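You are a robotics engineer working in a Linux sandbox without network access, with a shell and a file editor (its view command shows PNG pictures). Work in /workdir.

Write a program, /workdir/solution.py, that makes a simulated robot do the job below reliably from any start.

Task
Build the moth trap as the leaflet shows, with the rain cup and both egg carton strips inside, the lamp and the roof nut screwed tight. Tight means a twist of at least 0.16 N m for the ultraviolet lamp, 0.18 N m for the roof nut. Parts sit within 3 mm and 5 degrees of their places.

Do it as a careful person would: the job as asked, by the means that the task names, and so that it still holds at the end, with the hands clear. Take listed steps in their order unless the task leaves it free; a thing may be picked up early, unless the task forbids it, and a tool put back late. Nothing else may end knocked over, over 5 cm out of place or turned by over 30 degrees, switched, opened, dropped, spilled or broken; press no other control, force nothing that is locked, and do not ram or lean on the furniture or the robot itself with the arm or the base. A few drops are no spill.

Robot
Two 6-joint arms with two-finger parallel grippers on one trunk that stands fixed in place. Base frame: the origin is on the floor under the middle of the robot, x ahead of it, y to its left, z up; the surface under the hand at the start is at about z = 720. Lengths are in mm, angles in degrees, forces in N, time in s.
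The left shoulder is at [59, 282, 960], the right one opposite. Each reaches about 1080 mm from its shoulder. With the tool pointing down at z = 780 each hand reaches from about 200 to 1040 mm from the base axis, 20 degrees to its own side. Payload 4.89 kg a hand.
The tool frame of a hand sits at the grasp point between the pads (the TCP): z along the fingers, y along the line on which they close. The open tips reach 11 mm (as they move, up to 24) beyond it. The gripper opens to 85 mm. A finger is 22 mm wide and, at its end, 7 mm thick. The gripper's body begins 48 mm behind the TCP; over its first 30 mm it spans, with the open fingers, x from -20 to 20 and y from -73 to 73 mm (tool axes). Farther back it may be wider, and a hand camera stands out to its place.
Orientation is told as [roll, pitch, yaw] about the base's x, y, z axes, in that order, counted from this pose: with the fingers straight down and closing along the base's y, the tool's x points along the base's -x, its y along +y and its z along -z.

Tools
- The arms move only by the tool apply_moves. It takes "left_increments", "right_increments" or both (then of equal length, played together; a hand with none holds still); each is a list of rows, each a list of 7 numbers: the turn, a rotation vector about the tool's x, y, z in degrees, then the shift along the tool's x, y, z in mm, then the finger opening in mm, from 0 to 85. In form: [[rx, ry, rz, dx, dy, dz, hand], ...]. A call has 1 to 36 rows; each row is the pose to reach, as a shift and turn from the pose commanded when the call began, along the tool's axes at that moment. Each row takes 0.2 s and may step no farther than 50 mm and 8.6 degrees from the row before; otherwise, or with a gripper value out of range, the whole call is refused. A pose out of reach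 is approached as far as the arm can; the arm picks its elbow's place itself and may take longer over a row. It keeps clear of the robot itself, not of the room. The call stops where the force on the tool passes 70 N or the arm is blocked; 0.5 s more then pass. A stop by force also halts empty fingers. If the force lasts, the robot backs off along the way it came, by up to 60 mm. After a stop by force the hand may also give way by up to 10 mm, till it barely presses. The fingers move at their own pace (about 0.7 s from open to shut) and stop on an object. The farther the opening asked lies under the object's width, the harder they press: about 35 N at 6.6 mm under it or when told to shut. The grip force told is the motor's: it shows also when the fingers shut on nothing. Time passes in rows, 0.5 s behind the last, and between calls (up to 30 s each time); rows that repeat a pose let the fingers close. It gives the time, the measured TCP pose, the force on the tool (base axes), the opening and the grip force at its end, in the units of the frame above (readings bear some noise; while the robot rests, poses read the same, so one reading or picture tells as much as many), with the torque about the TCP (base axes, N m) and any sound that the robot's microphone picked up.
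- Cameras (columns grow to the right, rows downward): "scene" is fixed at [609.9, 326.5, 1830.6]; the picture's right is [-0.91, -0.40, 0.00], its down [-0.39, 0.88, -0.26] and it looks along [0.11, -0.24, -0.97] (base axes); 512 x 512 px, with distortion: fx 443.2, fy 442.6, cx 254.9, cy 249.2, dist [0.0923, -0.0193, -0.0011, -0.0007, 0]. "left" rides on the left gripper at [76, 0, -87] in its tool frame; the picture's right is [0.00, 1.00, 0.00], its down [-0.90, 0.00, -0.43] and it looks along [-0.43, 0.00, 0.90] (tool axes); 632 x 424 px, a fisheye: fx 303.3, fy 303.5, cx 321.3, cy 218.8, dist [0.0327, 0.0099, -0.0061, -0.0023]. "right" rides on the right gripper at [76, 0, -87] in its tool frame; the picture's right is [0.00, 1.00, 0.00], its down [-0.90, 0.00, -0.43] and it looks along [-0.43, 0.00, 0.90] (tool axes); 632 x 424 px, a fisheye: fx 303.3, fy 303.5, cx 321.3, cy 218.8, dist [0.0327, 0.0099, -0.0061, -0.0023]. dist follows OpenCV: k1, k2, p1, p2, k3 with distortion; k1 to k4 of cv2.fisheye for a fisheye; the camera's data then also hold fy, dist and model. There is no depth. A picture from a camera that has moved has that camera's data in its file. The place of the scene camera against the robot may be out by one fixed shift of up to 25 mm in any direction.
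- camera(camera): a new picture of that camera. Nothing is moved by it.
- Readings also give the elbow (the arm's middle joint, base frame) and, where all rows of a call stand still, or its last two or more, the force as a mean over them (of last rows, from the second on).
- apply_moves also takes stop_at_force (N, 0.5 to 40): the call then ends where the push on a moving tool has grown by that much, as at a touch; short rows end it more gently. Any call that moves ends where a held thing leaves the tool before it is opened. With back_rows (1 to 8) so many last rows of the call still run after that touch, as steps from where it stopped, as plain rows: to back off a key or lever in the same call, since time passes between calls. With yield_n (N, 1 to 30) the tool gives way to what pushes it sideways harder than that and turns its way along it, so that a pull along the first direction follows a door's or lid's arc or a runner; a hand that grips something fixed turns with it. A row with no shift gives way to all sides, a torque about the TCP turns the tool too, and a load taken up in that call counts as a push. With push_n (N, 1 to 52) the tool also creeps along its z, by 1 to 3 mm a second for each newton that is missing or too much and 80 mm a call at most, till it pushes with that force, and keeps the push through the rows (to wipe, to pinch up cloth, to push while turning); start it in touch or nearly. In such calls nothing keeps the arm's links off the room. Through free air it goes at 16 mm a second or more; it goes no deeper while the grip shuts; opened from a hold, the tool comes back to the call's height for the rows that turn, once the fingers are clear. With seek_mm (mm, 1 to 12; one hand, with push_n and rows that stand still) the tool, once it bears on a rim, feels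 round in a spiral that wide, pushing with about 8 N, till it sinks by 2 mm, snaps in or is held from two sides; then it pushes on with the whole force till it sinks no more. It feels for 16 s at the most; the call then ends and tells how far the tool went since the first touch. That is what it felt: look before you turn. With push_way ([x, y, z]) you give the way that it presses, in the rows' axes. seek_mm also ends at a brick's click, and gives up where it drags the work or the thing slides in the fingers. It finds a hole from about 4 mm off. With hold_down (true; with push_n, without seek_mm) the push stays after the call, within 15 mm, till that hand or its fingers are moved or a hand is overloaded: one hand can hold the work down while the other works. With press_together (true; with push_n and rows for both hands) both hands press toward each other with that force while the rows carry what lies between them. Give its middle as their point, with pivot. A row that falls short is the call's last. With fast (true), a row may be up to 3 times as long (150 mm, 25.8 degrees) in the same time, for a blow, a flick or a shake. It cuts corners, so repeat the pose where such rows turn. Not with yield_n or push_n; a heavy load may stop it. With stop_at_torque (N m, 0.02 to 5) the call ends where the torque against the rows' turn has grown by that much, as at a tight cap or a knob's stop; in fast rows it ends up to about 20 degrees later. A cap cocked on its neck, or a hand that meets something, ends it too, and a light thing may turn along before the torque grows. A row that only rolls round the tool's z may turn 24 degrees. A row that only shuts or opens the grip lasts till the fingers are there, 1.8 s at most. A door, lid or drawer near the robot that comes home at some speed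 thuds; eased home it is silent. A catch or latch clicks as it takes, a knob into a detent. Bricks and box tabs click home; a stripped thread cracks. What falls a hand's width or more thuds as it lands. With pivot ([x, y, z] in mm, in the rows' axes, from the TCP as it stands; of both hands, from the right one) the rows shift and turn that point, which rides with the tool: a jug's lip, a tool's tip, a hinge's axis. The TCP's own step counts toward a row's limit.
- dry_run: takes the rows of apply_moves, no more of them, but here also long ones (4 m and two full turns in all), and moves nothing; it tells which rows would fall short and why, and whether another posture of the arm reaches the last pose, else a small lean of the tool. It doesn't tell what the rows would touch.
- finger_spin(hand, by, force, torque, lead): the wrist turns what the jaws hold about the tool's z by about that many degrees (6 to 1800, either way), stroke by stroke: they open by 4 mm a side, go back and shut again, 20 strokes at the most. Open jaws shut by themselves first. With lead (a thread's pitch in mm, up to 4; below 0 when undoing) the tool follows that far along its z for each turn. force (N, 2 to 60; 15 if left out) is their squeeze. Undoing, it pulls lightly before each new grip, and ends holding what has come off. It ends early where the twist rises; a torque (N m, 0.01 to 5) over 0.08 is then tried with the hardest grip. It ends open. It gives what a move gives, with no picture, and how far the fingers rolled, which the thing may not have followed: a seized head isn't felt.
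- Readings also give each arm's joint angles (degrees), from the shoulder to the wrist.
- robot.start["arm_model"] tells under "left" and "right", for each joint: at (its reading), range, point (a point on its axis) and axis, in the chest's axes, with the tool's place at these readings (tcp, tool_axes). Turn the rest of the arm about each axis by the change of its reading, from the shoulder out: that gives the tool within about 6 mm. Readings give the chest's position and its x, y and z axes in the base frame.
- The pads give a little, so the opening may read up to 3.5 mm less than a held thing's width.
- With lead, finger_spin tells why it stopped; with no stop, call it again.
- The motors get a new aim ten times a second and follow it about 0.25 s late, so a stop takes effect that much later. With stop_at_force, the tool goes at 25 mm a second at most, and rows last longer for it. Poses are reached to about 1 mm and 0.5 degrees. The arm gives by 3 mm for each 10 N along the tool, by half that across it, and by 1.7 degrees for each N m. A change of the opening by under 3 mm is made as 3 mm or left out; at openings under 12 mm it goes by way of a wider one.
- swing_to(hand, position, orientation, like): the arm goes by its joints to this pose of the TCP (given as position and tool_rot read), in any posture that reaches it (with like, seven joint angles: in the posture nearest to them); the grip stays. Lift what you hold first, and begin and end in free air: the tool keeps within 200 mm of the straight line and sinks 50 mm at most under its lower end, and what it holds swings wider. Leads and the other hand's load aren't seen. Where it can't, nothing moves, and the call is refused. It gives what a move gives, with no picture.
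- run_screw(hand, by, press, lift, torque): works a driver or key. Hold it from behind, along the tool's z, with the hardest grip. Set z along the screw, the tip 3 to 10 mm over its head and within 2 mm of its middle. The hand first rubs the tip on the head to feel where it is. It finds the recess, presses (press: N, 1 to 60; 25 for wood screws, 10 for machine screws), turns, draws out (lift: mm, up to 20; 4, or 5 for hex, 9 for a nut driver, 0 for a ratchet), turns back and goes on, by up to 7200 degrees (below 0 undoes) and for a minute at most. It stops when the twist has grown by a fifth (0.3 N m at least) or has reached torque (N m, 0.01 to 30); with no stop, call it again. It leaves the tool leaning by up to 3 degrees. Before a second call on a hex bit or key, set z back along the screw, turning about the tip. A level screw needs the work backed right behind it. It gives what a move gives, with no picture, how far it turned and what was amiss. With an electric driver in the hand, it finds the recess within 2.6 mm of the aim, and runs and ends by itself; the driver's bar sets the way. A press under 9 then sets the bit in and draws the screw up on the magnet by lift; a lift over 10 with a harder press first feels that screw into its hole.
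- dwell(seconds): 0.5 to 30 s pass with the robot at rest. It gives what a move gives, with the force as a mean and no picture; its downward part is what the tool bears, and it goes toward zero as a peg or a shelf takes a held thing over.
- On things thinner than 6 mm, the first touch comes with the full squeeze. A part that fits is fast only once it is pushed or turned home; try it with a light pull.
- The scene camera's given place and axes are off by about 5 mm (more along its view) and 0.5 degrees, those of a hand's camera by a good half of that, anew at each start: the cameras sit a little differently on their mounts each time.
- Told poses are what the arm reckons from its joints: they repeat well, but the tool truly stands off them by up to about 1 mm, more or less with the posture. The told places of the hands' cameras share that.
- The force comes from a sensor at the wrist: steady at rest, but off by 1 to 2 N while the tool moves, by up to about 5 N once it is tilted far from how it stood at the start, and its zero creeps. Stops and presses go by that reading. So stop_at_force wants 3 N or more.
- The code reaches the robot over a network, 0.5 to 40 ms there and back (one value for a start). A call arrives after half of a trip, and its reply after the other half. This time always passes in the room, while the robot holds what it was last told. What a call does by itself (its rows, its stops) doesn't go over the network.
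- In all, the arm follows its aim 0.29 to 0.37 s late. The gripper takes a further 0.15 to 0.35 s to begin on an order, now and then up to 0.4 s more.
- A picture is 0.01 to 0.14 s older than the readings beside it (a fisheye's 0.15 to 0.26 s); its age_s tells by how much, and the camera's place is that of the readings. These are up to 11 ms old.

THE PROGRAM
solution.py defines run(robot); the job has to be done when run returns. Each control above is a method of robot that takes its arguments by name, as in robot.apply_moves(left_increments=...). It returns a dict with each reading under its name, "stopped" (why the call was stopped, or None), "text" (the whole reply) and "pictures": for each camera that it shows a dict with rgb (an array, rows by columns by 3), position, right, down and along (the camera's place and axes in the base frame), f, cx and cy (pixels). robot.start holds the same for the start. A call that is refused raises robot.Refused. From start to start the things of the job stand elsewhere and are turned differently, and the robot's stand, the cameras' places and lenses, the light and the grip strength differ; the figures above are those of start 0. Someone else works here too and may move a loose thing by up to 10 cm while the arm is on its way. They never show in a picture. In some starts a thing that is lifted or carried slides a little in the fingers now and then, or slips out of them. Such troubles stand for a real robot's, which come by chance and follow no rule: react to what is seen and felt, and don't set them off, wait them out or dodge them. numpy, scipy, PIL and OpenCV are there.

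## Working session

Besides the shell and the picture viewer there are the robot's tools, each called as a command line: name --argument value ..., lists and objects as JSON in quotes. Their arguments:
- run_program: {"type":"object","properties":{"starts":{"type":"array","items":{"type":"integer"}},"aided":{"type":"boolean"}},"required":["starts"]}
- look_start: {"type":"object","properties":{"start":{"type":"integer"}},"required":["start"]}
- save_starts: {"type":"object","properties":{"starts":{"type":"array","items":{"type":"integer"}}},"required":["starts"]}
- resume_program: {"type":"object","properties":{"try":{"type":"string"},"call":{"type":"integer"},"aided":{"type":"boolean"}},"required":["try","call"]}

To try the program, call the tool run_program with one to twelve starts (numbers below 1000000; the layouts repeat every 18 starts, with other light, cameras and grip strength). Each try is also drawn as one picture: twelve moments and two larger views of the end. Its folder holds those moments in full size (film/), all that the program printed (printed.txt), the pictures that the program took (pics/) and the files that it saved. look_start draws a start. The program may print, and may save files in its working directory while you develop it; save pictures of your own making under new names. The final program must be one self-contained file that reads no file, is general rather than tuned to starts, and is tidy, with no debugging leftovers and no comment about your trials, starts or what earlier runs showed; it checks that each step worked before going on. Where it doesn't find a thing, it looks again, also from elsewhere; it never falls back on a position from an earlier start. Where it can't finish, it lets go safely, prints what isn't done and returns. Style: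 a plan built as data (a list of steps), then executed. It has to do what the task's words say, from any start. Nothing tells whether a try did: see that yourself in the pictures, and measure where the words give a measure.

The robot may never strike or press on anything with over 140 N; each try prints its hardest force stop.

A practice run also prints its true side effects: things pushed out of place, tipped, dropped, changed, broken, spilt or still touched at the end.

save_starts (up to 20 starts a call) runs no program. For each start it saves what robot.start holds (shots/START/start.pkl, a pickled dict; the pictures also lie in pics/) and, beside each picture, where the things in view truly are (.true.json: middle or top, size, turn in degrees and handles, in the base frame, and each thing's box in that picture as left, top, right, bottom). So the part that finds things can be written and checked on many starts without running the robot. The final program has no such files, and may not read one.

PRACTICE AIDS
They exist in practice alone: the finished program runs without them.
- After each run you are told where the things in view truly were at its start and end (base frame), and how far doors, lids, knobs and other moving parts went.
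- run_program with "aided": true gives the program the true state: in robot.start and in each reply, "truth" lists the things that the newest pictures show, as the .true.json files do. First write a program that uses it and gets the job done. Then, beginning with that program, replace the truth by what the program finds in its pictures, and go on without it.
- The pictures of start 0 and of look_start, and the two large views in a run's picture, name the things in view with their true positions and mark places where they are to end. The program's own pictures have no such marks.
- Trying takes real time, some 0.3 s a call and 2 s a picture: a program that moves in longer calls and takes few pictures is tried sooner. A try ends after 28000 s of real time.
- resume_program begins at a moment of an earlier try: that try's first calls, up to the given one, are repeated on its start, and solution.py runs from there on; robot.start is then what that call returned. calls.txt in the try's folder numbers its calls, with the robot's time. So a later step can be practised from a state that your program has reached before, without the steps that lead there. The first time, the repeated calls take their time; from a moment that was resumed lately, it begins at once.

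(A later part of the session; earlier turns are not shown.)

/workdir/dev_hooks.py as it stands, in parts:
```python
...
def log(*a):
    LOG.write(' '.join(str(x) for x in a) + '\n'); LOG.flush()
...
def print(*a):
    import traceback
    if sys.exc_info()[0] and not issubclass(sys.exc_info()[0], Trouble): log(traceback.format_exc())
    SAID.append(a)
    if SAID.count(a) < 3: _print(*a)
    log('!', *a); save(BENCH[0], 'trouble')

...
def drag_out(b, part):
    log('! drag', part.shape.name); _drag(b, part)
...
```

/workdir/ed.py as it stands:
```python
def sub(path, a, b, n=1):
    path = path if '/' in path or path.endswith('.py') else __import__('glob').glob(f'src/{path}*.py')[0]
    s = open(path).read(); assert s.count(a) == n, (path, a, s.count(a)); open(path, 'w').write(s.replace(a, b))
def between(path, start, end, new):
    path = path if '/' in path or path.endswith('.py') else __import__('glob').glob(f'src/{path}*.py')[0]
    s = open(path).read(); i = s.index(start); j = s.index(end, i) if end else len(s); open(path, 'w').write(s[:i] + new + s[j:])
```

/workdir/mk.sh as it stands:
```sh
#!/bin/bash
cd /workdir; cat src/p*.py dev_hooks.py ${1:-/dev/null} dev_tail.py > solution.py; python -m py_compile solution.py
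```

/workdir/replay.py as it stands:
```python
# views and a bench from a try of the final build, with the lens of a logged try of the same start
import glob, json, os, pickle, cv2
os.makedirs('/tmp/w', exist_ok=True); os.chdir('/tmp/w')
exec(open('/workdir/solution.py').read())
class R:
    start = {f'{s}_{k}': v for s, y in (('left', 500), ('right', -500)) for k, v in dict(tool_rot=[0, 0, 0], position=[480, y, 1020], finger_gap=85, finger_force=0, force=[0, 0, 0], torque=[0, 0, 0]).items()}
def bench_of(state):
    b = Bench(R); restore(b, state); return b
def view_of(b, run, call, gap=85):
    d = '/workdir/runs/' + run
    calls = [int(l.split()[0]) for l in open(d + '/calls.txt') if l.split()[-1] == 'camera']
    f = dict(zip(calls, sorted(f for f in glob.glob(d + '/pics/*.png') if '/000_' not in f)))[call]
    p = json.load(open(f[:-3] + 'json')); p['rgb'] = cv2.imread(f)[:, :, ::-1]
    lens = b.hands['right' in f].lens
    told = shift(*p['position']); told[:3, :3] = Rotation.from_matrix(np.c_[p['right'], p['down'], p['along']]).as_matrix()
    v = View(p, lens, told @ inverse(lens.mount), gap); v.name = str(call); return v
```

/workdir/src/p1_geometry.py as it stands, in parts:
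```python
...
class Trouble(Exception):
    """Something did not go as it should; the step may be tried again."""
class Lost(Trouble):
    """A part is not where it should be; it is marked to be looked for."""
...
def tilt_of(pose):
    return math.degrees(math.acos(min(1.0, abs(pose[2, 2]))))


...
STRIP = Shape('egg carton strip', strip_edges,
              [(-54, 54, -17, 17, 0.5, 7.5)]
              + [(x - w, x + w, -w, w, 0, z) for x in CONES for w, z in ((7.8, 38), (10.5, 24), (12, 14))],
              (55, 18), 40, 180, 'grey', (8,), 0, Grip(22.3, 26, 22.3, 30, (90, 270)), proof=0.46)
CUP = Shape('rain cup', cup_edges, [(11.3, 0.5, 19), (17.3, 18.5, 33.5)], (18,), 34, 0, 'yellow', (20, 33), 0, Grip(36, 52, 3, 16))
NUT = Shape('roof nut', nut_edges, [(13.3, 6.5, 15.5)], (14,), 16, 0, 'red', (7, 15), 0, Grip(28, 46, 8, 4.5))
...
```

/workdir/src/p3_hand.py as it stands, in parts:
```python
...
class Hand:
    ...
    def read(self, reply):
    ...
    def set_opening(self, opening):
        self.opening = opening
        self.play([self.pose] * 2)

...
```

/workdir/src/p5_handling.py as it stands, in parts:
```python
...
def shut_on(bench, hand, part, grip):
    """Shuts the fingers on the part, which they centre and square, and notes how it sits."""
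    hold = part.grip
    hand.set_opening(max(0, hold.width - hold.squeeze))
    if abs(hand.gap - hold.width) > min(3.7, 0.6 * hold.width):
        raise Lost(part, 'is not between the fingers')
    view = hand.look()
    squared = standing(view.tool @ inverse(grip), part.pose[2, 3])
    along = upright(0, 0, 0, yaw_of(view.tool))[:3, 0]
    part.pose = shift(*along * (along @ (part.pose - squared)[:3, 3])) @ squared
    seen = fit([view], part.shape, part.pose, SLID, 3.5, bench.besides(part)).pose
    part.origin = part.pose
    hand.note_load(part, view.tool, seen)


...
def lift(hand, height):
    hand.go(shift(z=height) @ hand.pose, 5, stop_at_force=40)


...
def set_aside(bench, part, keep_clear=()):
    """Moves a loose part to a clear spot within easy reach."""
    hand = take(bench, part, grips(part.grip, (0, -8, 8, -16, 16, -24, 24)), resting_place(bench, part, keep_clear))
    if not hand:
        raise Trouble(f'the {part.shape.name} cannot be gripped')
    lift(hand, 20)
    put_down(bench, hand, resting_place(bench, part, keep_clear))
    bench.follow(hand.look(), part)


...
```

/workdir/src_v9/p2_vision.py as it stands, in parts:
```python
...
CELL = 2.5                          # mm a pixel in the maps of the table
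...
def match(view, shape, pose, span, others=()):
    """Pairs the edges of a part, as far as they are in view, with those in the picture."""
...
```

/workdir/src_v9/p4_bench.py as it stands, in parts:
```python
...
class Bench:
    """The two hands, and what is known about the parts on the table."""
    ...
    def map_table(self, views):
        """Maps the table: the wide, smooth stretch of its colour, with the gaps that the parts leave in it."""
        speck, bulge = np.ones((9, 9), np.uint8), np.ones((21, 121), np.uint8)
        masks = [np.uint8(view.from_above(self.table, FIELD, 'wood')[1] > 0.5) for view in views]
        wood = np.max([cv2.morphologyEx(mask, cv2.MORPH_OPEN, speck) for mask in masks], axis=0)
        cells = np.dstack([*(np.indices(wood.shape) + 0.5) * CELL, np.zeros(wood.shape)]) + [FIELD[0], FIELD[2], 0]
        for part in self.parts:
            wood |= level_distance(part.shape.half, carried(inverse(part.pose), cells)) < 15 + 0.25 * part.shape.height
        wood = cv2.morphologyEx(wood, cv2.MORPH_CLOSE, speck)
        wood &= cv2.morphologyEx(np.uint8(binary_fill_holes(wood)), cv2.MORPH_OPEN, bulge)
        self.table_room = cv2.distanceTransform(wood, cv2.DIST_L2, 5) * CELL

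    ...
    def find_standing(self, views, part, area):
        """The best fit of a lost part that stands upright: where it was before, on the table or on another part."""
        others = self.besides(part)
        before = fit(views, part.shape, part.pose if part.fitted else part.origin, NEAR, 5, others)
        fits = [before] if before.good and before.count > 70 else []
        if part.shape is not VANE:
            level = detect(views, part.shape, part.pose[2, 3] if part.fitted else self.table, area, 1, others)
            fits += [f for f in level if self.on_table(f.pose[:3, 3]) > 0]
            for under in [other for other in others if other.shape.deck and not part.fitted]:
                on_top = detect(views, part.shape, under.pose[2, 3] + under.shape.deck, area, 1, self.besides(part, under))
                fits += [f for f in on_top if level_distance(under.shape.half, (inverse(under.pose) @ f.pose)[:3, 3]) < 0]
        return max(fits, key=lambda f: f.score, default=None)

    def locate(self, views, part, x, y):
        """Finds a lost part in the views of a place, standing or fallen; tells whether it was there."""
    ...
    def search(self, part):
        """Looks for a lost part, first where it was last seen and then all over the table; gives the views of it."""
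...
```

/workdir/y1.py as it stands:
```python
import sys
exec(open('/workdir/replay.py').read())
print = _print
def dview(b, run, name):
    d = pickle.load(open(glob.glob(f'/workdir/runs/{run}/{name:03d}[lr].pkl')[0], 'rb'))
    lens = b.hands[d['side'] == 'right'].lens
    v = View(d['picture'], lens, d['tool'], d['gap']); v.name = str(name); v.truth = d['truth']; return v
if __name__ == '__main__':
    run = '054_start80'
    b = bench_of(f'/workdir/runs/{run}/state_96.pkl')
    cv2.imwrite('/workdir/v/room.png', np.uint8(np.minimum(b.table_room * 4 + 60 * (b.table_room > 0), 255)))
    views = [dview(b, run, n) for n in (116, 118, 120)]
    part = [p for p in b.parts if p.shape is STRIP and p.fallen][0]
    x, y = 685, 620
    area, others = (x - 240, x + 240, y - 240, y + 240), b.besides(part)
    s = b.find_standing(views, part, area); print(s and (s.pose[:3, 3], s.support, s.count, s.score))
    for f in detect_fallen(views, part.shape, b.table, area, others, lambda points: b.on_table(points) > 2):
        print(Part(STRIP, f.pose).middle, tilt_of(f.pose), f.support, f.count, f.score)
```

```bash
cd /workdir && cat > y3.py <<'EOF'
import glob, re, collections, numpy as np
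by = collections.defaultdict(list)
for f in sorted(glob.glob('runs/*/log.txt')):
    per = collections.defaultdict(list)
    for l in open(f):
        m = re.search(r"increments': '\d+r \[[^\]]*, ([\d.]+)\]'.* gap([\d.]+) gf([\d.]+)", l)
        if m:
            o, g, gf = map(float, m.groups()); per[o].append((g, gf))
    for o, v in per.items(): by[o].append((f.split('/')[1], np.array(v)))
for o in (33.0,):
    for name, v in by[o][-70:]:
        held = v[v[:, 0] > o + 0.8]
        if len(held): print(o, name, 'gap', np.median(held[:, 0]), 'gf', held[:, 1].min(), np.median(held[:, 1]), held[:, 1].max(), 'free', v[v[:, 0] <= o + 0.8].tolist()[:3])
free = np.vstack([v for o in (85.0, 52.0, 50.0, 26.0, 46.0, 54.0) for _, v in by[o] if True])
free = np.vstack([v[np.abs(v[:, 0] - o) < 0.8] for o in (85.0, 52.0, 50.0, 46.0, 54.0) for _, v in by[o]])
print(len(free), np.percentile(free[:, 1], [50, 90, 99, 99.9, 100]))
EOF
python y3.py; grep -n "grip_force" src/*.py; grep -n "Grip(" src/p1*.py; grep -n "class Grip" -A14 src/p1*.py
```

```text
33.0 029_start43 gap 36.0 gf 17.8 17.95 18.2 free []
33.0 030_start44 gap 34.3 gf 20.3 20.55 21.1 free []
33.0 030_start45 gap 36.0 gf 17.5 17.75 18.4 free []
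33.0 030_start46 gap 35.3 gf 16.8 17.15 17.6 free []
33.0 030_start47 gap 35.5 gf 18.6 19.0 19.5 free []
33.0 030_start48 gap 35.5 gf 16.3 16.700000000000003 17.2 free []
33.0 030_start49 gap 36.0 gf 16.1 16.45 16.6 free []
33.0 031_start50 gap 35.9 gf 6.1 18.1 18.8 free []
33.0 031_start51 gap 35.6 gf 18.0 18.450000000000003 18.8 free []
33.0 031_start52 gap 34.7 gf 17.5 17.95 18.6 free []
33.0 031_start53 gap 35.6 gf 18.5 18.6 19.0 free []
33.0 031_start54 gap 35.5 gf 16.2 16.35 16.6 free []
33.0 031_start55 gap 35.9 gf 18.7 19.1 19.9 free []
33.0 032_start56 gap 35.6 gf 16.9 17.45 18.0 free []
33.0 032_start57 gap 35.6 gf 17.9 18.25 18.5 free []
33.0 032_start58 gap 36.1 gf 3.9 4.65 5.1 free []
33.0 032_start59 gap 34.3 gf 16.8 17.4 18.3 free []
33.0 032_start60 gap 34.4 gf 15.8 16.35 16.6 free []
33.0 032_start61 gap 35.9 gf 1.7 17.8 18.3 free []
33.0 032_start62 gap 34.4 gf 17.4 17.65 18.0 free []
33.0 032_start63 gap 35.5 gf 16.7 17.4 18.1 free []
33.0 034_start50 gap 35.1 gf 17.5 17.8 18.6 free []
33.0 034_start51 gap 35.6 gf 18.0 18.4 18.8 free []
33.0 034_start52 gap 34.7 gf 17.5 17.9 18.4 free []
33.0 034_start56 gap 35.6 gf 17.1 17.5 17.7 free []
33.0 034_start59 gap 34.3 gf 17.2 17.6 18.2 free []
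33.0 034_start63 gap 35.8 gf 17.3 17.8 18.3 free []
33.0 036_start51 gap 35.6 gf 16.2 16.5 16.9 free []
33.0 036_start52 gap 34.15 gf 16.2 17.2 18.3 free []
33.0 036_start56 gap 35.6 gf 17.0 17.25 17.6 free []
33.0 036_start59 gap 34.3 gf 16.5 17.55 18.3 free []
33.0 036_start63 gap 35.8 gf 17.2 17.7 18.5 free []
33.0 039_start50 gap 35.1 gf 17.5 17.9 18.5 free []
33.0 039_start51 gap 35.6 gf 18.1 18.2 18.3 free []
33.0 039_start57 gap 35.6 gf 18.0 18.299999999999997 18.9 free []
33.0 039_start59 gap 34.3 gf 17.2 17.65 17.8 free []
33.0 040_start64 gap 35.6 gf 16.6 20.8 21.4 free []
33.0 040_start65 gap 35.6 gf 1.7 20.2 39.3 free [[33.2, 0.2], [33.2, 0.1]]
33.0 040_start66 gap 36.0 gf 18.7 19.25 19.8 free []
33.0 040_start67 gap 36.0 gf 20.0 20.700000000000003 21.1 free []
33.0 040_start68 gap 35.9 gf 16.9 17.5 18.2 free []
33.0 040_start69 gap 35.5 gf 17.9 18.45 18.9 free []
33.0 041_start70 gap 34.8 gf 20.4 21.0 21.2 free []
33.0 041_start71 gap 35.6 gf 17.2 17.5 18.1 free []
33.0 041_start72 gap 34.7 gf 16.0 16.3 16.9 free []
33.0 041_start73 gap 34.6 gf 20.8 21.0 21.6 free []
33.0 041_start74 gap 35.6 gf 18.1 18.7 19.2 free []
33.0 041_start75 gap 35.5 gf 16.7 17.25 17.7 free []
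33.0 042_start70 gap 36.0 gf 16.1 16.6 21.0 free []
33.0 042_start71 gap 35.6 gf 17.4 17.75 18.3 free []
33.0 042_start72 gap 35.4 gf 16.7 16.9 17.2 free []
33.0 042_start73 gap 34.6 gf 20.5 21.25 21.6 free []
33.0 042_start74 gap 35.6 gf 18.5 18.8 19.0 free []
33.0 043_start76 gap 35.5 gf 16.1 16.55 17.0 free []
33.0 043_start77 gap 34.3 gf 19.7 20.15 20.6 free []
33.0 043_start78 gap 34.0 gf 18.0 18.25 18.5 free []
33.0 043_start79 gap 33.9 gf 19.5 19.75 20.1 free []
33.0 045_start84 gap 35.6 gf 16.9 17.05 17.3 free []
33.0 045_start86 gap 35.3 gf 17.0 17.2 17.6 free []
33.0 045_start89 gap 35.7 gf 16.3 16.8 17.3 free []
33.0 045_start90 gap 34.5 gf 18.3 19.45 19.9 free []
33.0 054_start80 gap 34.4 gf 20.4 20.799999999999997 21.3 free []
33.0 054_start81 gap 36.1 gf 20.2 20.5 20.7 free []
33.0 054_start83 gap 35.8 gf 2.1 4.55 5.1 free []
33.0 054_start85 gap 36.0 gf 18.1 18.65 19.1 free []
33.0 054_start86 gap 35.3 gf 16.8 17.15 17.4 free []
33.0 054_start87 gap 35.2 gf 16.7 17.25 18.5 free []
33.0 054_start88 gap 33.9 gf 17.3 17.6 18.3 free []
15404 [0.1 0.1 0.2 0.3 1.4]
src/p3_hand.py:28:        self.grip_force = reply[self.side + '_finger_force']
src/p3_hand.py:41:        if self.load and (self.grip_force < 4 or self.gap < 0.4 * self.load.grip.width):
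src/p5_handling.py:372:        if hand.pose[2, 3] > backed_off(part, grip, 8)[2, 3] and hand.grip_force < 0.8:     # else it is wedged between the fingers
src/p5_handling.py:395:    if hand.grip_force < 8 and part.shape is not VANE:      # the fingers may be round a thinner bit of it
src/p5_handling.py:397:    if hand.grip_force < 8:
src/p7_plan.py:36:    if hand.grip_force > 4 and (not hand.load or hand.load.shape is TUB):
318:            Grip(4, 26, 4, 46, (0, 90, 180, 270), (-88, 88)))
322:            (91, 91), 56, 90, 'grey', (28,), 0, Grip(32, 52, 8, 46, (0, 90, 180, 270)))
326:              (55, 18), 40, 180, 'grey', (8,), 0, Grip(22.3, 26, 22.3, 30, (90, 270)), proof=0.46)
327:CUP = Shape('rain cup', cup_edges, [(11.3, 0.5, 19), (17.3, 18.5, 33.5)], (18,), 34, 0, 'yellow', (20, 33), 0, Grip(36, 52, 3, 16))
328:NUT = Shape('roof nut', nut_edges, [(13.3, 6.5, 15.5)], (14,), 16, 0, 'red', (7, 15), 0, Grip(28, 46, 8, 4.5))
330:             Grip(34, 54, 7, 5), deck=3)
332:             (14,), 122, 0, 'purple', (36, 62), 12, Grip(28, 42, 8, 70), ((12, 28, 78),))
334:             Grip(3, 22, 3, 58, (0, 180)), proof=0.6)
337:BY_ITS_EDGES = Grip(57, 66, 8, 58, (90, 270))          # how a fallen vane is held
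339:PINCHED = Grip(25, 28, 25, 29, (90, 270), (-36, 36))   # how where there is little room beside it,
340:CROSSWISE = Grip(37, 56, 5, 0)                         # and how where its cones cannot be reached
284:class Grip:
285-    """How a kind of part is held."""
286-    width: float                # of the part between the pads
287-    opening: float              # of the fingers before and after
288-    squeeze: float              # how far under the width they are sent
289-    tips: float                 # height of the finger tips on the part
290-    yaws: tuple = tuple(range(0, 360, 15))
291-    offsets: tuple = (0,)       # of the fingers from the part's middle, along the line on which they close
292-
293-
294-@dataclass(eq=False)
295-class Shape:
296-    """A kind of part.  Its frame lies in the middle of its foot, with z up."""
297-    name: str
298-    edges: Callable             # gives its edge samples, as seen from a point
```

```bash
cd /workdir && cat runs/044_start83/printed.txt; for d in 032_start58 054_start83 054_start81 032_start61 031_start50 040_start65; do echo == $d; grep -E "increments': '[0-9]+r \[[^]]*, 33.0\]" runs/$d/log.txt | sed -E "s/apply_ //; s/rot\[.*gap/gap/" | cut -c1-200 | head -12; done; grep -h "2r \[.*, \(24\|20\|27\|0\).0\]" runs/032_start58/log.txt | sed -E "s/apply_ //; s/rot\[.*gap/gap/" | cut -c1-200 | head
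```

```text
The moth trap is built.
== 032_start58
#55 t120 {'right_increments': '2r [0.0, 0.0, 0.0, 0.0, 0.0, 0.0, 33.0]'} -> p[ 571.3 -428.7  759.2] gap36.1 gf4.6 
#57 t122 {'right_increments': '7r [0.0, 0.0, 0.0, -0.2, -0.1, -30.0, 33.0]', 'stop_at_force': 40} -> p[ 570.8 -428.6  788.7] gap36.1 gf4.7 
#58 t123 {'right_increments': '4r [0.0, 0.0, 0.0, -0.3, -0.1, -63.3, 33.0]'} -> p[ 571.  -428.6  852.9] gap36.1 gf5.0 
#59 t129 {'right_increments': '23r [-0.2, -0.0, -44.2, -145.7, 517.8, 1.0, 33.0]'} -> p[843.8  35.2 849.5] gap35.6 gf4.7 
#61 t130 {'right_increments': '4r [0.1, -0.2, 0.2, 61.8, -0.2, -2.6, 33.0]'} -> p[790.1   4.1 852.7] gap35.6 gf4.8 
#62 t132 {'right_increments': '5r [0.1, -0.1, 0.1, 0.0, 0.3, 62.7, 33.0]'} -> p[790.3   5.2 790. ] gap35.6 gf4.9 
#64 t133 {'right_increments': '2r [-0.2, 0.3, -0.4, 0.9, -0.4, 6.1, 33.0]'} -> p[790.2   3.8 783.7] gap35.6 gf4.6 
#65 t140 {'right_increments': '33r [0.1, -0.1, 0.1, 0.2, 0.8, 31.2, 33.0]', 'stop_at_force': 8} -> p[790.2   4.5 755.2] gap35.6 gf3.9 
#66 t143 {'right_increments': '9r [0.0, 0.0, 0.0, -0.4, 0.0, -78.6, 33.0]'} -> p[789.    4.5 831.1] gap35.6 gf3.9 
#67 t145 {'right_increments': '6r [0.0, 0.0, 0.0, -0.7, 0.0, -188.9, 33.0]'} -> p[ 788.6    5.4 1020.8] gap35.6 gf4.3 
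#68 t148 {'right_increments': '15r [-0.2, 0.6, 29.5, 517.4, -287.9, -2.2, 33.0]'} -> p[ 478.1 -499.1 1020.7] gap35.6 gf4.5 
#128 t278 {'right_increments': '2r [0.0, 0.0, 0.0, 0.0, 0.0, 0.0, 33.0]'} -> p[ 559.1 -474.3  749.5] gap36.1 gf4.6 
== 054_start83
#62 t129 {'right_increments': '2r [0.0, 0.0, 0.0, 0.0, 0.0, 0.0, 33.0]'} -> p[ 791.7 -311.3  760.5] gap35.2 gf3.4 
#64 t131 {'right_increments': '7r [0.0, 0.0, 0.0, -0.1, -0.2, -30.0, 33.0]', 'stop_at_force': 40} -> p[ 791.6 -311.5  790.6] gap35.2 gf3.7 
#80 t159 {'right_increments': '2r [0.0, 0.0, 0.0, 0.0, 0.0, 0.0, 33.0]'} -> p[ 794.3 -309.9  760.2] gap34.8 gf2.1 
#82 t161 {'right_increments': '7r [0.0, 0.0, 0.0, -0.1, -0.1, -30.0, 33.0]', 'stop_at_force': 40} -> p[ 794.7 -310.   790.4] gap34.8 gf2.2 
#97 t202 {'right_increments': '2r [0.0, 0.0, 0.0, 0.0, 0.0, 0.0, 33.0]'} -> p[ 768.7 -359.3  750. ] gap36.0 gf5.0 
#123 t254 {'right_increments': '2r [0.0, 0.0, 0.0, 0.0, 0.0, 0.0, 33.0]'} -> p[ 835.4 -291.1  759.6] gap36.0 gf4.6 
#125 t256 {'right_increments': '7r [0.0, 0.0, 0.0, 0.2, -0.1, -30.0, 33.0]', 'stop_at_force': 40} -> p[ 835.  -291.   789.5] gap36.0 gf5.1 
#126 t258 {'right_increments': '4r [0.0, 0.0, 0.0, 0.4, -0.2, -62.3, 33.0]'} -> p[ 835.  -291.1  851.7] gap36.0 gf4.8 
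#127 t262 {'right_increments': '18r [0.1, -0.0, -16.0, 56.3, 415.3, -1.3, 33.0]'} -> p[777.7 124.  853.4] gap36.0 gf5.1 
#129 t264 {'right_increments': '4r [0.1, 0.3, 0.3, 62.4, 4.8, 1.6, 33.0]'} -> p[717.4 111.2 851.5] gap36.0 gf4.9 
#130 t267 {'right_increments': '8r [-0.2, -0.1, 0.2, 0.5, 0.8, 61.7, 33.0]', 'stop_at_force': 12} -> p[715.4 112.1 790.3] gap36.0 gf4.5 
#132 t268 {'right_increments': '2r [-0.2, -0.2, -0.4, -0.6, -1.2, 4.6, 33.0]'} -> p[716.3 110.7 785.3] gap36.0 gf5.0 
== 054_start81
#54 t121 {'right_increments': '2r [0.0, 0.0, 0.0, 0.0, 0.0, 0.0, 33.0]'} -> p[ 802.9 -356.4  757.4] gap36.1 gf20.4 
#56 t123 {'right_increments': '7r [0.0, 0.0, 0.0, -0.1, 0.0, -30.0, 33.0]', 'stop_at_force': 40} -> p[ 803.4 -356.2  787.6] gap36.1 gf20.7 
#57 t124 {'right_increments': '4r [0.0, 0.0, 0.0, -0.1, 0.0, -63.9, 33.0]'} -> p[ 803.5 -356.2  851.3] gap36.1 gf20.5 
#58 t128 {'right_increments': '17r [-0.0, -0.0, -30.6, 46.5, 378.0, -0.3, 33.0]'} -> p[853.7  21.3 852.8] gap36.1 gf20.4 
#60 t130 {'right_increments': '4r [0.1, -0.2, -0.1, 65.3, 1.8, 1.4, 33.0]'} -> p[789.6   4.6 851.2] gap36.1 gf20.5 
#61 t133 {'right_increments': '8r [-0.1, 0.3, 0.3, -0.5, 0.5, 61.7, 33.0]', 'stop_at_force': 12} -> p[790.7   5.1 789.4] gap36.1 gf20.2 
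#63 t135 {'right_increments': '2r [0.0, -0.0, -0.1, 0.3, 0.1, 5.6, 33.0]'} -> p[791.    5.1 783.5] gap36.1 gf20.6 
#64 t141 {'right_increments': '33r [0.0, -0.1, -0.1, 0.6, 0.2, 31.1, 33.0]', 'stop_at_force': 8} -> p[790.7   5.9 761.5] gap36.1 gf20.7 stopped in row 29 (right hand): the force on the tool changed by
== 032_start61
#56 t121 {'right_increments': '2r [0.0, 0.0, 0.0, 0.0, 0.0, 0.0, 33.0]'} -> p[ 733.  -356.5  759.4] gap34.1 gf1.7 
#58 t123 {'right_increments': '7r [0.0, 0.0, 0.0, 0.0, -0.1, -30.0, 33.0]', 'stop_at_force': 40} -> p[ 732.9 -356.5  789.4] gap34.1 gf1.9 
#72 t164 {'right_increments': '2r [0.0, 0.0, 0.0, 0.0, 0.0, 0.0, 33.0]'} -> p[ 688.3 -287.3  750. ] gap35.9 gf17.6 
#73 t166 {'right_increments': '7r [0.0, 0.0, 0.0, -18.6, -0.2, -23.6, 33.0]', 'stop_at_force': 40} -> p[ 687.8 -287.5  779.6] gap35.9 gf17.8 
#74 t170 {'right_increments': '16r [-1.6, 68.3, -56.8, -21.5, 4.3, 15.2, 33.0]'} -> p[ 707.5 -305.9  781.1] gap35.9 gf18.0 
#76 t175 {'right_increments': '30r [0.2, 0.3, 0.1, -16.1, -0.1, 23.1, 33.0]', 'stop_at_force': 4} -> p[ 707.2 -306.2  761.6] gap35.9 gf18.0 stopped in row 23 (right hand): the force on the tool change
#94 t207 {'right_increments': '2r [0.0, 0.0, 0.0, 0.0, 0.0, 0.0, 33.0]'} -> p[ 700.7 -305.9  760. ] gap35.9 gf17.7 
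#96 t209 {'right_increments': '7r [0.0, 0.0, 0.0, -0.1, 0.1, -30.0, 33.0]', 'stop_at_force': 40} -> p[ 701.1 -305.9  790.1] gap35.9 gf18.1 
#97 t211 {'right_increments': '4r [0.0, 0.0, 0.0, -0.1, 0.1, -61.6, 33.0]'} -> p[ 701.  -306.1  851.8] gap35.9 gf18.0 
#98 t215 {'right_increments': '19r [-0.0, 0.0, -30.1, -88.7, 421.0, 1.0, 33.0]'} -> p[790.  114.9 852.5] gap35.9 gf16.8 
#100 t217 {'right_increments': '4r [0.3, 0.4, 0.7, 69.2, -0.5, 0.2, 33.0]'} -> p[730.6  79.6 852. ] gap35.9 gf18.0 
#101 t218 {'right_increments': '5r [-0.2, -0.4, 0.2, -0.3, 0.5, 62.3, 33.0]'} -> p[730.1  79.7 790.2] gap35.9 gf18.0 
== 031_start50
#50 t109 {'left_increments': '2r [0.0, 0.0, 0.0, 0.0, 0.0, 0.0, 33.0]'} -> p[ 682.4 -121.1  758.6] gap35.1 gf18.2 
#52 t111 {'left_increments': '7r [0.0, 0.0, 0.0, 0.0, 0.1, -30.0, 33.0]', 'stop_at_force': 40} -> p[ 681.7 -121.4  788.2] gap35.1 gf18.1 
#53 t113 {'left_increments': '4r [0.0, 0.0, 0.0, 0.0, 0.1, -63.9, 33.0]'} -> p[ 681.4 -121.1  852.3] gap35.1 gf17.3 
#54 t116 {'left_increments': '10r [-0.0, 0.0, -17.0, -87.4, 192.6, 0.5, 33.0]'} -> p[850.    6.9 851.7] gap35.1 gf17.8 
#56 t118 {'left_increments': '8r [0.1, 0.2, -30.0, 29.1, 147.3, 0.5, 33.0]'} -> p[851.2 156.7 851.4] gap35.1 gf18.1 
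#57 t120 {'left_increments': '4r [-0.0, -0.2, -0.0, 0.2, 0.4, 72.9, 33.0]'} -> p[852.8 158.9 784.4] gap70.7 gf6.3 
#58 t122 {'left_increments': '2r [-0.6, 0.1, -0.2, 2.7, -1.0, 5.9, 33.0]'} -> p[851.2 157.1 781. ] gap74.9 gf6.1 
#60 t123 {'left_increments': '32r [-0.2, 0.2, -0.0, 0.7, 0.2, 30.5, 33.0]', 'stop_at_force': 4} -> p[852.  156.4 784. ] gap71.2 gf6.7 stopped in row 4 (left hand): the force on the tool changed by as 
#87 t189 {'left_increments': '2r [0.0, 0.0, 0.0, 0.0, 0.0, 0.0, 33.0]'} -> p[889.7 222.1 744.9] gap35.9 gf18.1 
#88 t191 {'left_increments': '7r [0.0, 0.0, 0.0, 0.0, 0.1, -30.0, 33.0]', 'stop_at_force': 40} -> p[889.5 221.8 774.1] gap35.9 gf18.8 
#89 t192 {'left_increments': '4r [0.0, 0.0, 0.0, 0.0, 0.1, -67.6, 33.0]'} -> p[889.7 221.8 842. ] gap35.9 gf18.1 
#90 t196 {'left_increments': '16r [0.3, 0.3, 30.0, 242.9, -280.2, -0.2, 33.0]'} -> p[700.5 -97.3 840.5] gap35.9 gf18.3 
== 040_start65
#54 t125 {'right_increments': '2r [0.0, 0.0, 0.0, 0.0, 0.0, 0.0, 33.0]'} -> p[ 776.9 -248.3  758. ] gap35.6 gf20.2 
#56 t127 {'right_increments': '7r [0.0, 0.0, 0.0, 0.1, -0.2, -30.0, 33.0]', 'stop_at_force': 40} -> p[ 777.1 -248.2  788. ] gap35.6 gf20.2 
#57 t128 {'right_increments': '4r [0.0, 0.0, 0.0, 0.2, -0.3, -64.7, 33.0]'} -> p[ 776.6 -248.2  852.3] gap35.6 gf20.1 
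#59 t134 {'right_increments': '5r [0.0, 0.0, 0.0, 48.4, -7.3, -165.0, 33.0]'} -> p[ 733.3  110.  1019.4] gap33.2 gf0.2 
#60 t138 {'right_increments': '16r [-0.3, -0.2, 30.6, 528.5, -396.1, 3.6, 33.0]'} -> p[ 479.6 -499.5 1017.8] gap33.2 gf0.1 
#81 t196 {'left_increments': '2r [0.0, 0.0, 0.0, 0.0, 0.0, 0.0, 33.0]'} -> p[779.9  96.8 758.6] gap43.6 gf39.3 
#82 t198 {'left_increments': '7r [0.0, 0.0, 0.0, -0.2, 15.5, -25.7, 33.0]', 'stop_at_force': 40} -> p[780.   96.8 787.9] gap43.6 gf39.1 
#83 t200 {'left_increments': '6r [0.0, 0.0, 0.0, -0.5, 54.0, -89.9, 33.0]'} -> p[780.3  96.8 893.3] gap40.4 gf1.7 heard: thud; stopped in row 6 (left hand): the held thing left the tool; the commanded
#98 t239 {'left_increments': '2r [0.0, 0.0, 0.0, 0.0, 0.0, 0.0, 33.0]'} -> p[732.8  80.  760.7] gap36.0 gf20.1 
#99 t241 {'left_increments': '7r [0.0, 0.0, 0.0, 11.1, 14.2, -24.0, 33.0]', 'stop_at_force': 40} -> p[732.6  80.3 790.1] gap36.0 gf20.4 
#100 t242 {'left_increments': '4r [0.0, 0.0, 0.0, 26.4, 33.7, -56.8, 33.0]'} -> p[732.6  79.4 861.5] gap36.0 gf20.3 
#101 t247 {'left_increments': '19r [-8.8, -2.4, -129.6, -116.0, 159.5, 41.1, 33.0]'} -> p[ 689.1 -117.3  860.6] gap36.0 gf20.2 
#35 t84 {'left_increments': '2r [0.0, 0.0, 0.0, 0.0, 0.0, 0.0, 0.0]'} -> p[837.2 130.  789.2] gap3.9 gf17.8 
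#188 t381 {'right_increments': '2r [0.0, 0.0, 0.0, 0.0, 0.0, 0.0, 0.0]'} -> p[ 655.  -315.9  774.6] gap21.6 gf20.8 
#197 t394 {'right_increments': '2r [-0.0, 0.3, 0.4, -0.1, 0.1, 6.2, 0.0]'} -> p[742.   -8.2 789.8] gap21.6 gf20.8 
#212 t414 {'right_increments': '2r [0.0, 0.0, 0.0, 0.0, 0.0, 0.0, 0.0]'} -> p[636.6  21.1 775.6] gap21.2 gf21.0 
#218 t421 {'right_increments': '2r [-0.2, 0.0, -0.1, 12.7, 2.8, 0.6, 0.0]'} -> p[837.1  15.6 868.3] gap21.2 gf21.0 
#221 t424 {'right_increments': '2r [-0.2, 0.1, 0.4, 0.3, 0.7, 6.5, 0.0]'} -> p[836.3  16.6 788.3] gap21.2 gf20.7 
#224 t430 {'right_increments': '2r [-0.2, -0.1, -0.1, -0.0, 5.1, -0.0, 0.0]'} -> p[835.3  21.6 787.2] gap21.2 gf20.5 
#227 t434 {'right_increments': '2r [0.2, 0.0, 0.0, 0.1, -5.0, 0.3, 0.0]'} -> p[836.1  16.4 789. ] gap20.7 gf20.6 
#243 t455 {'right_increments': '2r [0.0, 0.0, 0.0, 0.0, 0.0, 0.0, 0.0]'} -> p[810.4 -81.2 789.9] gap3.9 gf18.2 
#264 t488 {'left_increments': '2r [0.0, 0.0, 0.0, 0.0, 0.0, 0.0, 24.0]'} -> p[887.2 371.2 789. ] gap32.0 gf20.1 
```

```bash
cd /workdir && cat > y4.py <<'EOF'
import glob, re, collections, numpy as np
pat = re.compile(r"^#(\d+) .*'(left|right)_increments': '\d+r \[[^\]]*, ([\d.]+)\]'.* gap([\d.]+) gf([\d.]+)(.*)")
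firsts = collections.defaultdict(list)
for f in sorted(glob.glob('runs/*/log.txt')):
    if f < 'runs/020': continue
    lines = open(f).read().split('\n'); last = {}; prev = None
    for i, l in enumerate(lines):
        m = pat.match(l)
        if m:
            side, o, g, gf = m[2], float(m[3]), float(m[4]), float(m[5])
            if side in last and o < last[side] - 2 and g > o + 0.8 and '2r [0.0, 0.0, 0.0, 0.0, 0.0, 0.0' in l.replace('-0.0', '0.0'): firsts[(o, round(g / 4) * 4 if o == 0 else 0)].append((gf, f.split('/')[1], m[1]))
            last[side] = o; prev = m
        if l.startswith('!') and 'slipped out' in l and prev:
            print(f.split('/')[1], prev[1], l.split(': the ')[1][:16], 'asked', prev[3], 'gap', prev[4], 'gf', prev[5], 'LEFT' if 'left the tool' in prev[6] else '', 'thud' if 'thud' in prev[6] else '')
for k, v in sorted(firsts.items()):
    if len(v) > 3: print(k, len(v), sorted(v)[:4])
EOF
python y4.py | awk '!/05[0-9]_.*strip|DROP/' | tail -120
```

```text
024_start0 100 egg carton strip asked 0.0 gap 21.3 gf 34.4  
024_start6 126 egg carton strip asked 0.0 gap 21.8 gf 41.6  
026_start33 285 vane slipped out asked 0.0 gap 0.0 gf 31.6 LEFT Traceback (most recent call last):
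  File "/workdir/y4.py", line 14, in <module>
    print(f.split('/')[1], prev[1], l.split(': the ')[1][:16], 'asked', prev[3], 'gap', prev[4], 'gf', prev[5], 'LEFT' if 'left the tool' in prev[6] else '', 'thud' if 'thud' in prev[6] else '')
                                    ~~~~~~~~~~~~~~~~~^^^
IndexError: list index out of range
```

```bash
cd /workdir && sed -i "s/l.split(': the ')\[1\]\[:16\]/l.split('slipped')[0][-14:]/" y4.py && python y4.py | grep -v "^05[0-4]_.*strip" | tail -150
```

```text
030_start44 412 lot: the vane  asked 14.9 gap 14.8 gf 0.1  
030_start44 500 the rain roof  asked 45.5 gap 46.0 gf 0.0  
030_start44 570  the roof nut  asked 40.1 gap 39.5 gf 0.0  thud
030_start45 190 raviolet lamp  asked 39.7 gap 39.3 gf 0.1  thud
030_start45 239 lot: the vane  asked 14.6 gap 14.9 gf 0.1  thud
030_start45 355 lot: the vane  asked 14.6 gap 14.9 gf 0.1  thud
030_start45 372 lot: the vane  asked 49.0 gap 48.8 gf 0.1 LEFT thud
030_start45 444 lot: the vane  asked 14.6 gap 14.9 gf 0.1  thud
030_start45 686 the rain roof  asked 44.0 gap 44.6 gf 0.0  thud
030_start45 737  the roof nut  asked 40.1 gap 39.9 gf 0.1  
030_start46 107  carton strip  asked 0.0 gap 0.0 gf 22.3 LEFT thud
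030_start46 126  carton strip  asked 0.0 gap 0.0 gf 24.8 LEFT 
030_start46 248 lot: the vane  asked 14.7 gap 14.7 gf 0.0  thud
030_start46 327 lot: the vane  asked 14.7 gap 14.7 gf 0.0  thud
030_start46 515 lot: the vane  asked 14.7 gap 14.7 gf 0.1  thud
030_start46 628  the roof nut  asked 38.9 gap 38.9 gf 0.0  
030_start47 141 he funnel lid  asked 44.0 gap 44.5 gf 0.0  thud
030_start47 194 raviolet lamp  asked 39.5 gap 39.2 gf 0.0  
030_start48 168 raviolet lamp  asked 20.0 gap 18.2 gf 0.2 LEFT 
030_start48 187 raviolet lamp  asked 20.0 gap 18.2 gf 0.1 LEFT 
030_start48 208 raviolet lamp  asked 39.2 gap 39.0 gf 0.1  
030_start48 283 lot: the vane  asked 14.9 gap 14.7 gf 0.1  thud
030_start48 410 lot: the vane  asked 14.9 gap 14.7 gf 0.0  thud
030_start48 688 lot: the vane  asked 14.9 gap 14.7 gf 0.0  thud
030_start48 860 the rain roof  asked 45.6 gap 45.4 gf 0.0  thud
030_start48 968 the rain roof  asked 27.0 gap 27.5 gf 0.1 LEFT 
030_start49 179 raviolet lamp  asked 39.2 gap 39.2 gf 0.0  thud
030_start49 275 lot: the vane  asked 14.9 gap 14.8 gf 0.1  thud
030_start49 323 lot: the vane  asked 14.9 gap 14.8 gf 0.1  thud
030_start49 992  the roof nut  asked 40.1 gap 40.0 gf 0.1  thud
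031_start50 190  carton strip  asked 34.1 gap 34.1 gf 0.1  
031_start51 195 raviolet lamp  asked 39.2 gap 39.2 gf 0.0  
031_start51 293 lot: the vane  asked 14.8 gap 14.8 gf 0.0  thud
031_start51 384 lot: the vane  asked 14.8 gap 14.8 gf 0.2  thud
031_start51 534  the roof nut  asked 39.7 gap 39.5 gf 0.0  thud
031_start52 36  carton strip  asked 0.0 gap 0.0 gf 18.1 LEFT 
031_start52 259 lot: the vane  asked 14.7 gap 15.0 gf 0.0  thud
031_start52 410 lot: the vane  asked 14.7 gap 15.0 gf 0.0  thud
031_start52 716 lot: the vane  asked 14.7 gap 15.0 gf 0.0  
031_start52 803  the roof nut  asked 39.9 gap 40.1 gf 0.0  
031_start53 158 he funnel lid  asked 44.0 gap 44.5 gf 0.0  
031_start53 237 raviolet lamp  asked 39.6 gap 39.3 gf 0.0  
031_start54 281 lot: the vane  asked 14.8 gap 14.8 gf 0.0  thud
031_start54 327 lot: the vane  asked 14.8 gap 14.8 gf 0.0  thud
031_start54 573 lot: the vane  asked 14.8 gap 14.8 gf 0.0  thud
031_start54 696  the roof nut  asked 39.5 gap 39.5 gf 0.2  thud
031_start55 60  the rain cup  asked 46.4 gap 46.8 gf 0.1  
031_start55 194  carton strip  asked 33.6 gap 33.6 gf 0.0  
031_start55 333 raviolet lamp  asked 39.3 gap 39.3 gf 0.0  
031_start55 405 lot: the vane  asked 14.7 gap 14.7 gf 0.2  
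031_start55 478 lot: the vane  asked 14.7 gap 14.7 gf 0.0  thud
031_start55 525 lot: the vane  asked 14.7 gap 14.7 gf 0.0  thud
032_start58 65  the rain cup  asked 33.0 gap 35.6 gf 3.9  
032_start59 123  carton strip  asked 34.0 gap 34.3 gf 0.1  
032_start59 145  carton strip  asked 33.6 gap 33.7 gf 0.1  
032_start60 101  carton strip  asked 33.1 gap 32.9 gf 0.1  
032_start61 58  the rain cup  asked 33.0 gap 34.1 gf 1.9  
032_start61 227 he funnel lid  asked 44.0 gap 44.7 gf 0.0  thud
032_start61 252 he funnel lid  asked 44.0 gap 44.7 gf 0.0  thud
032_start63 151  carton strip  asked 33.8 gap 33.6 gf 0.0  
032_start63 320 he funnel lid  asked 44.0 gap 44.8 gf 0.0  
034_start50 126  carton strip  asked 31.1 gap 30.7 gf 0.1  
034_start50 196  carton strip  asked 30.3 gap 30.4 gf 0.0  
034_start50 238  carton strip  asked 31.1 gap 30.7 gf 0.0  
034_start51 101  carton strip  asked 31.1 gap 31.1 gf 0.0  
034_start51 149  carton strip  asked 31.1 gap 30.8 gf 0.2  
034_start52 103  carton strip  asked 30.8 gap 30.3 gf 0.0  
034_start56 78  carton strip  asked 30.6 gap 30.8 gf 0.0  
034_start59 103  carton strip  asked 30.6 gap 30.4 gf 0.1  
034_start59 147  carton strip  asked 30.6 gap 29.9 gf 0.0  
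034_start63 110  carton strip  asked 30.8 gap 30.4 gf 0.0  
034_start63 158  carton strip  asked 30.8 gap 30.7 gf 0.0  
036_start51 101  carton strip  asked 31.4 gap 31.1 gf 0.0  thud
036_start51 121  carton strip  asked 30.6 gap 30.5 gf 0.1  
036_start56 78  carton strip  asked 30.6 gap 30.4 gf 0.0  
036_start56 121  carton strip  asked 30.6 gap 30.8 gf 0.0  
036_start56 164  carton strip  asked 30.6 gap 30.4 gf 0.0  
036_start59 90  carton strip  asked 30.6 gap 30.4 gf 0.0  thud
036_start59 110  carton strip  asked 30.6 gap 31.2 gf 0.1  
036_start59 182  carton strip  asked 30.6 gap 30.4 gf 0.0  
036_start63 85  carton strip  asked 31.4 gap 31.4 gf 0.1  
036_start63 104  carton strip  asked 32.0 gap 29.4 gf 0.1 LEFT thud
036_start63 124  carton strip  asked 30.8 gap 30.4 gf 0.0  
036_start63 229  carton strip  asked 30.1 gap 30.1 gf 0.1  
039_start50 81  carton strip  asked 30.6 gap 30.7 gf 0.1  
039_start50 128  carton strip  asked 30.6 gap 30.4 gf 0.0  
039_start50 222  carton strip  asked 30.6 gap 30.4 gf 0.0  
039_start51 109  carton strip  asked 30.6 gap 30.5 gf 0.0  
039_start51 154  carton strip  asked 31.1 gap 30.8 gf 0.2  
039_start51 229  carton strip  asked 31.4 gap 31.1 gf 0.0  
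039_start57 100  carton strip  asked 30.6 gap 31.2 gf 0.1  
039_start57 191  carton strip  asked 30.6 gap 30.4 gf 0.0  
039_start57 257  carton strip  asked 30.6 gap 30.4 gf 0.1  
039_start59 84  carton strip  asked 30.6 gap 30.4 gf 0.1  thud
039_start59 104  carton strip  asked 30.1 gap 29.9 gf 0.0  
039_start59 151  carton strip  asked 30.6 gap 31.2 gf 0.0  
040_start64 110  carton strip  asked 33.6 gap 33.2 gf 0.1  thud
040_start64 220 he funnel lid  asked 44.1 gap 44.3 gf 0.1  thud
040_start65 58  the rain cup  asked 47.6 gap 48.0 gf 0.0  
040_start65 83  the rain cup  asked 33.0 gap 40.4 gf 1.7 LEFT thud
040_start65 162  carton strip  asked 0.0 gap 0.0 gf 30.5 LEFT 
040_start66 162 he funnel lid  asked 44.0 gap 44.4 gf 0.0  
040_start67 82  carton strip  asked 33.5 gap 33.2 gf 0.0  thud
040_start68 63  the rain cup  asked 47.1 gap 47.6 gf 0.0  thud
040_start68 221 he funnel lid  asked 44.0 gap 44.5 gf 0.0  
040_start69 178 he funnel lid  asked 43.9 gap 43.5 gf 0.1  thud
041_start70 252 the rain roof  asked 46.0 gap 46.0 gf 0.1  thud
041_start71 230 the rain roof  asked 45.1 gap 45.5 gf 0.0  thud
041_start72 199 he funnel lid  asked 24.0 gap 21.8 gf 0.2 LEFT 
041_start72 323  the roof nut  asked 39.5 gap 39.4 gf 0.1  thud
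041_start72 340  the roof nut  asked 20.0 gap 20.4 gf 0.1 LEFT 
041_start73 52  the rain cup  asked 46.6 gap 46.7 gf 0.0  
041_start75 100  carton strip  asked 33.6 gap 33.6 gf 0.0  
042_start70 78  the rain cup  asked 46.8 gap 47.2 gf 0.1  thud
042_start70 304 lot: the vane  asked 14.8 gap 14.8 gf 0.2  thud
042_start70 384 lot: the vane  asked 14.8 gap 14.8 gf 0.0  thud
042_start70 427 lot: the vane  asked 26.2 gap 26.4 gf 0.1 LEFT 
042_start70 509 lot: the vane  asked 85.0 gap 85.2 gf 0.0  
042_start71 109  carton strip  asked 34.1 gap 34.0 gf 0.0  thud
042_start71 233 lot: the vane  asked 14.8 gap 14.7 gf 0.2  thud
042_start71 420 lot: the vane  asked 14.8 gap 14.7 gf 0.2  thud
042_start71 532 lot: the vane  asked 14.8 gap 14.7 gf 0.0  thud
042_start71 649  the roof nut  asked 39.6 gap 39.6 gf 0.0  thud
042_start72 101  carton strip  asked 34.1 gap 33.7 gf 0.1  thud
042_start72 238 raviolet lamp  asked 39.5 gap 39.1 gf 0.0  thud
042_start72 286 lot: the vane  asked 14.7 gap 15.0 gf 0.0  
042_start72 372 lot: the vane  asked 14.7 gap 15.0 gf 0.1  thud
042_start72 532 lot: the vane  asked 14.7 gap 15.0 gf 0.1  thud
042_start73 254 lot: the vane  asked 14.9 gap 14.7 gf 0.0  thud
042_start73 447  the roof nut  asked 39.5 gap 39.0 gf 0.1  thud
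042_start74 156 he funnel lid  asked 44.0 gap 44.4 gf 0.1  
042_start74 231 raviolet lamp  asked 39.6 gap 39.1 gf 0.0  
042_start74 355 lot: the vane  asked 14.8 gap 14.7 gf 0.1  thud
042_start74 424 lot: the vane  asked 14.8 gap 14.7 gf 0.1  thud
042_start74 513 the rain roof  asked 43.5 gap 43.9 gf 0.2  thud
042_start74 564  the roof nut  asked 39.6 gap 39.6 gf 0.0  thud
043_start79 95  carton strip  asked 0.0 gap 0.0 gf 32.0  
045_start89 117  carton strip  asked 0.0 gap 0.0 gf 35.4 LEFT 
054_start83 64  the rain cup  asked 33.0 gap 35.2 gf 3.7  
054_start83 82  the rain cup  asked 33.0 gap 34.8 gf 2.2  
054_start83 133  the rain cup  asked 33.0 gap 35.6 gf 3.5  
(0.0, 4) 372 [(17.1, '054_start83', '34'), (17.6, '026_start34', '296'), (17.6, '026_start34', '323'), (17.7, '042_start71', '387')]
(0.0, 20) 238 [(20.8, '032_start58', '188'), (21.0, '032_start58', '212'), (21.5, '025_start27', '79'), (21.9, '025_start27', '106')]
(0.0, 24) 104 [(22.5, '026_start34', '109'), (22.5, '026_start34', '34'), (22.5, '029_start40', '144'), (22.5, '041_start71', '108')]
(20.0, 0) 160 [(17.3, '029_start40', '283'), (17.4, '029_start40', '264'), (17.6, '020_start8', '117'), (17.6, '042_start71', '665')]
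(24.0, 0) 93 [(18.0, '032_start61', '249'), (18.2, '032_start61', '274'), (18.4, '026_start30', '151'), (18.6, '032_start61', '223')]
(27.0, 0) 65 [(16.6, '031_start51', '487'), (16.8, '030_start49', '963'), (17.1, '030_start45', '708'), (17.3, '030_start45', '683')]
(32.0, 0) 10 [(15.9, '054_start81', '176'), (18.5, '036_start63', '139'), (20.1, '036_start56', '136'), (22.0, '036_start63', '101')]
(33.0, 0) 142 [(1.7, '032_start61', '56'), (2.1, '054_start83', '80'), (2.7, '029_start41', '55'), (3.4, '054_start83', '62')]
(49.0, 0) 35 [(17.4, '031_start52', '425'), (18.7, '031_start52', '314'), (19.2, '031_start52', '292'), (21.6, '042_start71', '443')]
```

```bash
cd /workdir && cat > y5.py <<'EOF'
from ed import *
sub('p5', """    hand.set_opening(max(0, hold.width - hold.squeeze))
    if abs(hand.gap""", """    for extra in (0, 3, 6):         # farther only if they hardly press
        hand.set_opening(max(0, hold.width - hold.squeeze - extra))
        if hand.grip_force > 10:
            break
    if abs(hand.gap""")
sub('p4', """        self.table_room = cv2.distanceTransform(wood, cv2.DIST_L2, 5) * CELL""",
 """        self.table_room = cv2.distanceTransform(np.pad(wood[1:-1, 1:-1], 1), cv2.DIST_L2, 5) * CELL""")
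sub('p4', """        fits = [before] if before.good and before.count > 70 else []
""", """        fits = [before] if before.good else []
""")
sub('p4', """        return max(fits, key=lambda f: f.score, default=None)

    def locate""", """        return max((f for f in fits if f.count > 70), key=lambda f: f.score, default=None)

    def locate""")
sub('p5', """    if not hand:
        raise Trouble(f'the {part.shape.name} cannot be gripped')
    lift(hand, 20)""", """    if not hand:
        if part.shape in (CUP, STRIP, NUT):
            drag_out(bench, part)
        raise Lost(part, 'cannot be gripped')
    lift(hand, 20)""")
sub('p6', """        raise Trouble(f'the {part.shape.name} cannot be gripped')
    hand, grip = choice""", """        raise Lost(part, 'cannot be gripped')
    hand, grip = choice""")
EOF
python y5.py && ./mk.sh && cat > y6.py <<'EOF'
exec(open('/workdir/y1.py').read().split("if __name__")[0])
for run, st, ns, xy in (('054_start80', 96, (116, 118, 120), (685, 620)), ('054_start88', 108, (112, 114, 116), (717, 32))):
    b = bench_of(f'/workdir/runs/{run}/state_{st}.pkl')
    b.table_room = cv2.distanceTransform(np.pad(np.uint8(b.table_room > 0)[1:-1, 1:-1], 1), cv2.DIST_L2, 5) * CELL
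    views = [dview(b, run, n) for n in ns]
    part = [p for p in b.parts if p.shape is STRIP and p.fallen][0]
    print(Bench.locate(b, views, part, *xy), part.fallen, part.middle, tilt_of(part.pose))
EOF
python y6.py; grep -n "class Lost" -B6 -A10 src/p1*.py; cat dev_tail.py
```

```text
True True [687.6  618.56 733.36] 75.32238978174773
True True [704.8   25.01 753.38] 0.9721120546580098
18-
19-
20-class Trouble(Exception):
21-    """Something did not go as it should; the step may be tried again."""
22-
23-
24:class Lost(Trouble):
25-    """A part is not where it should be; it is marked to be looked for."""
26-
27-    def __init__(self, part, words):
28-        super().__init__(f'the {part.shape.name} {words}')
29-        part.lost = True
30-
31-
32-# ---------------------------------------------------------------- poses
33-
34-TOOL_DOWN = np.diag([-1.0, 1.0, -1.0, 1.0])

_run = run
def run(robot):
    import traceback
    try: _run(robot)
    except Exception: log(traceback.format_exc()); print('CRASH', traceback.format_exc()[-300:])
```

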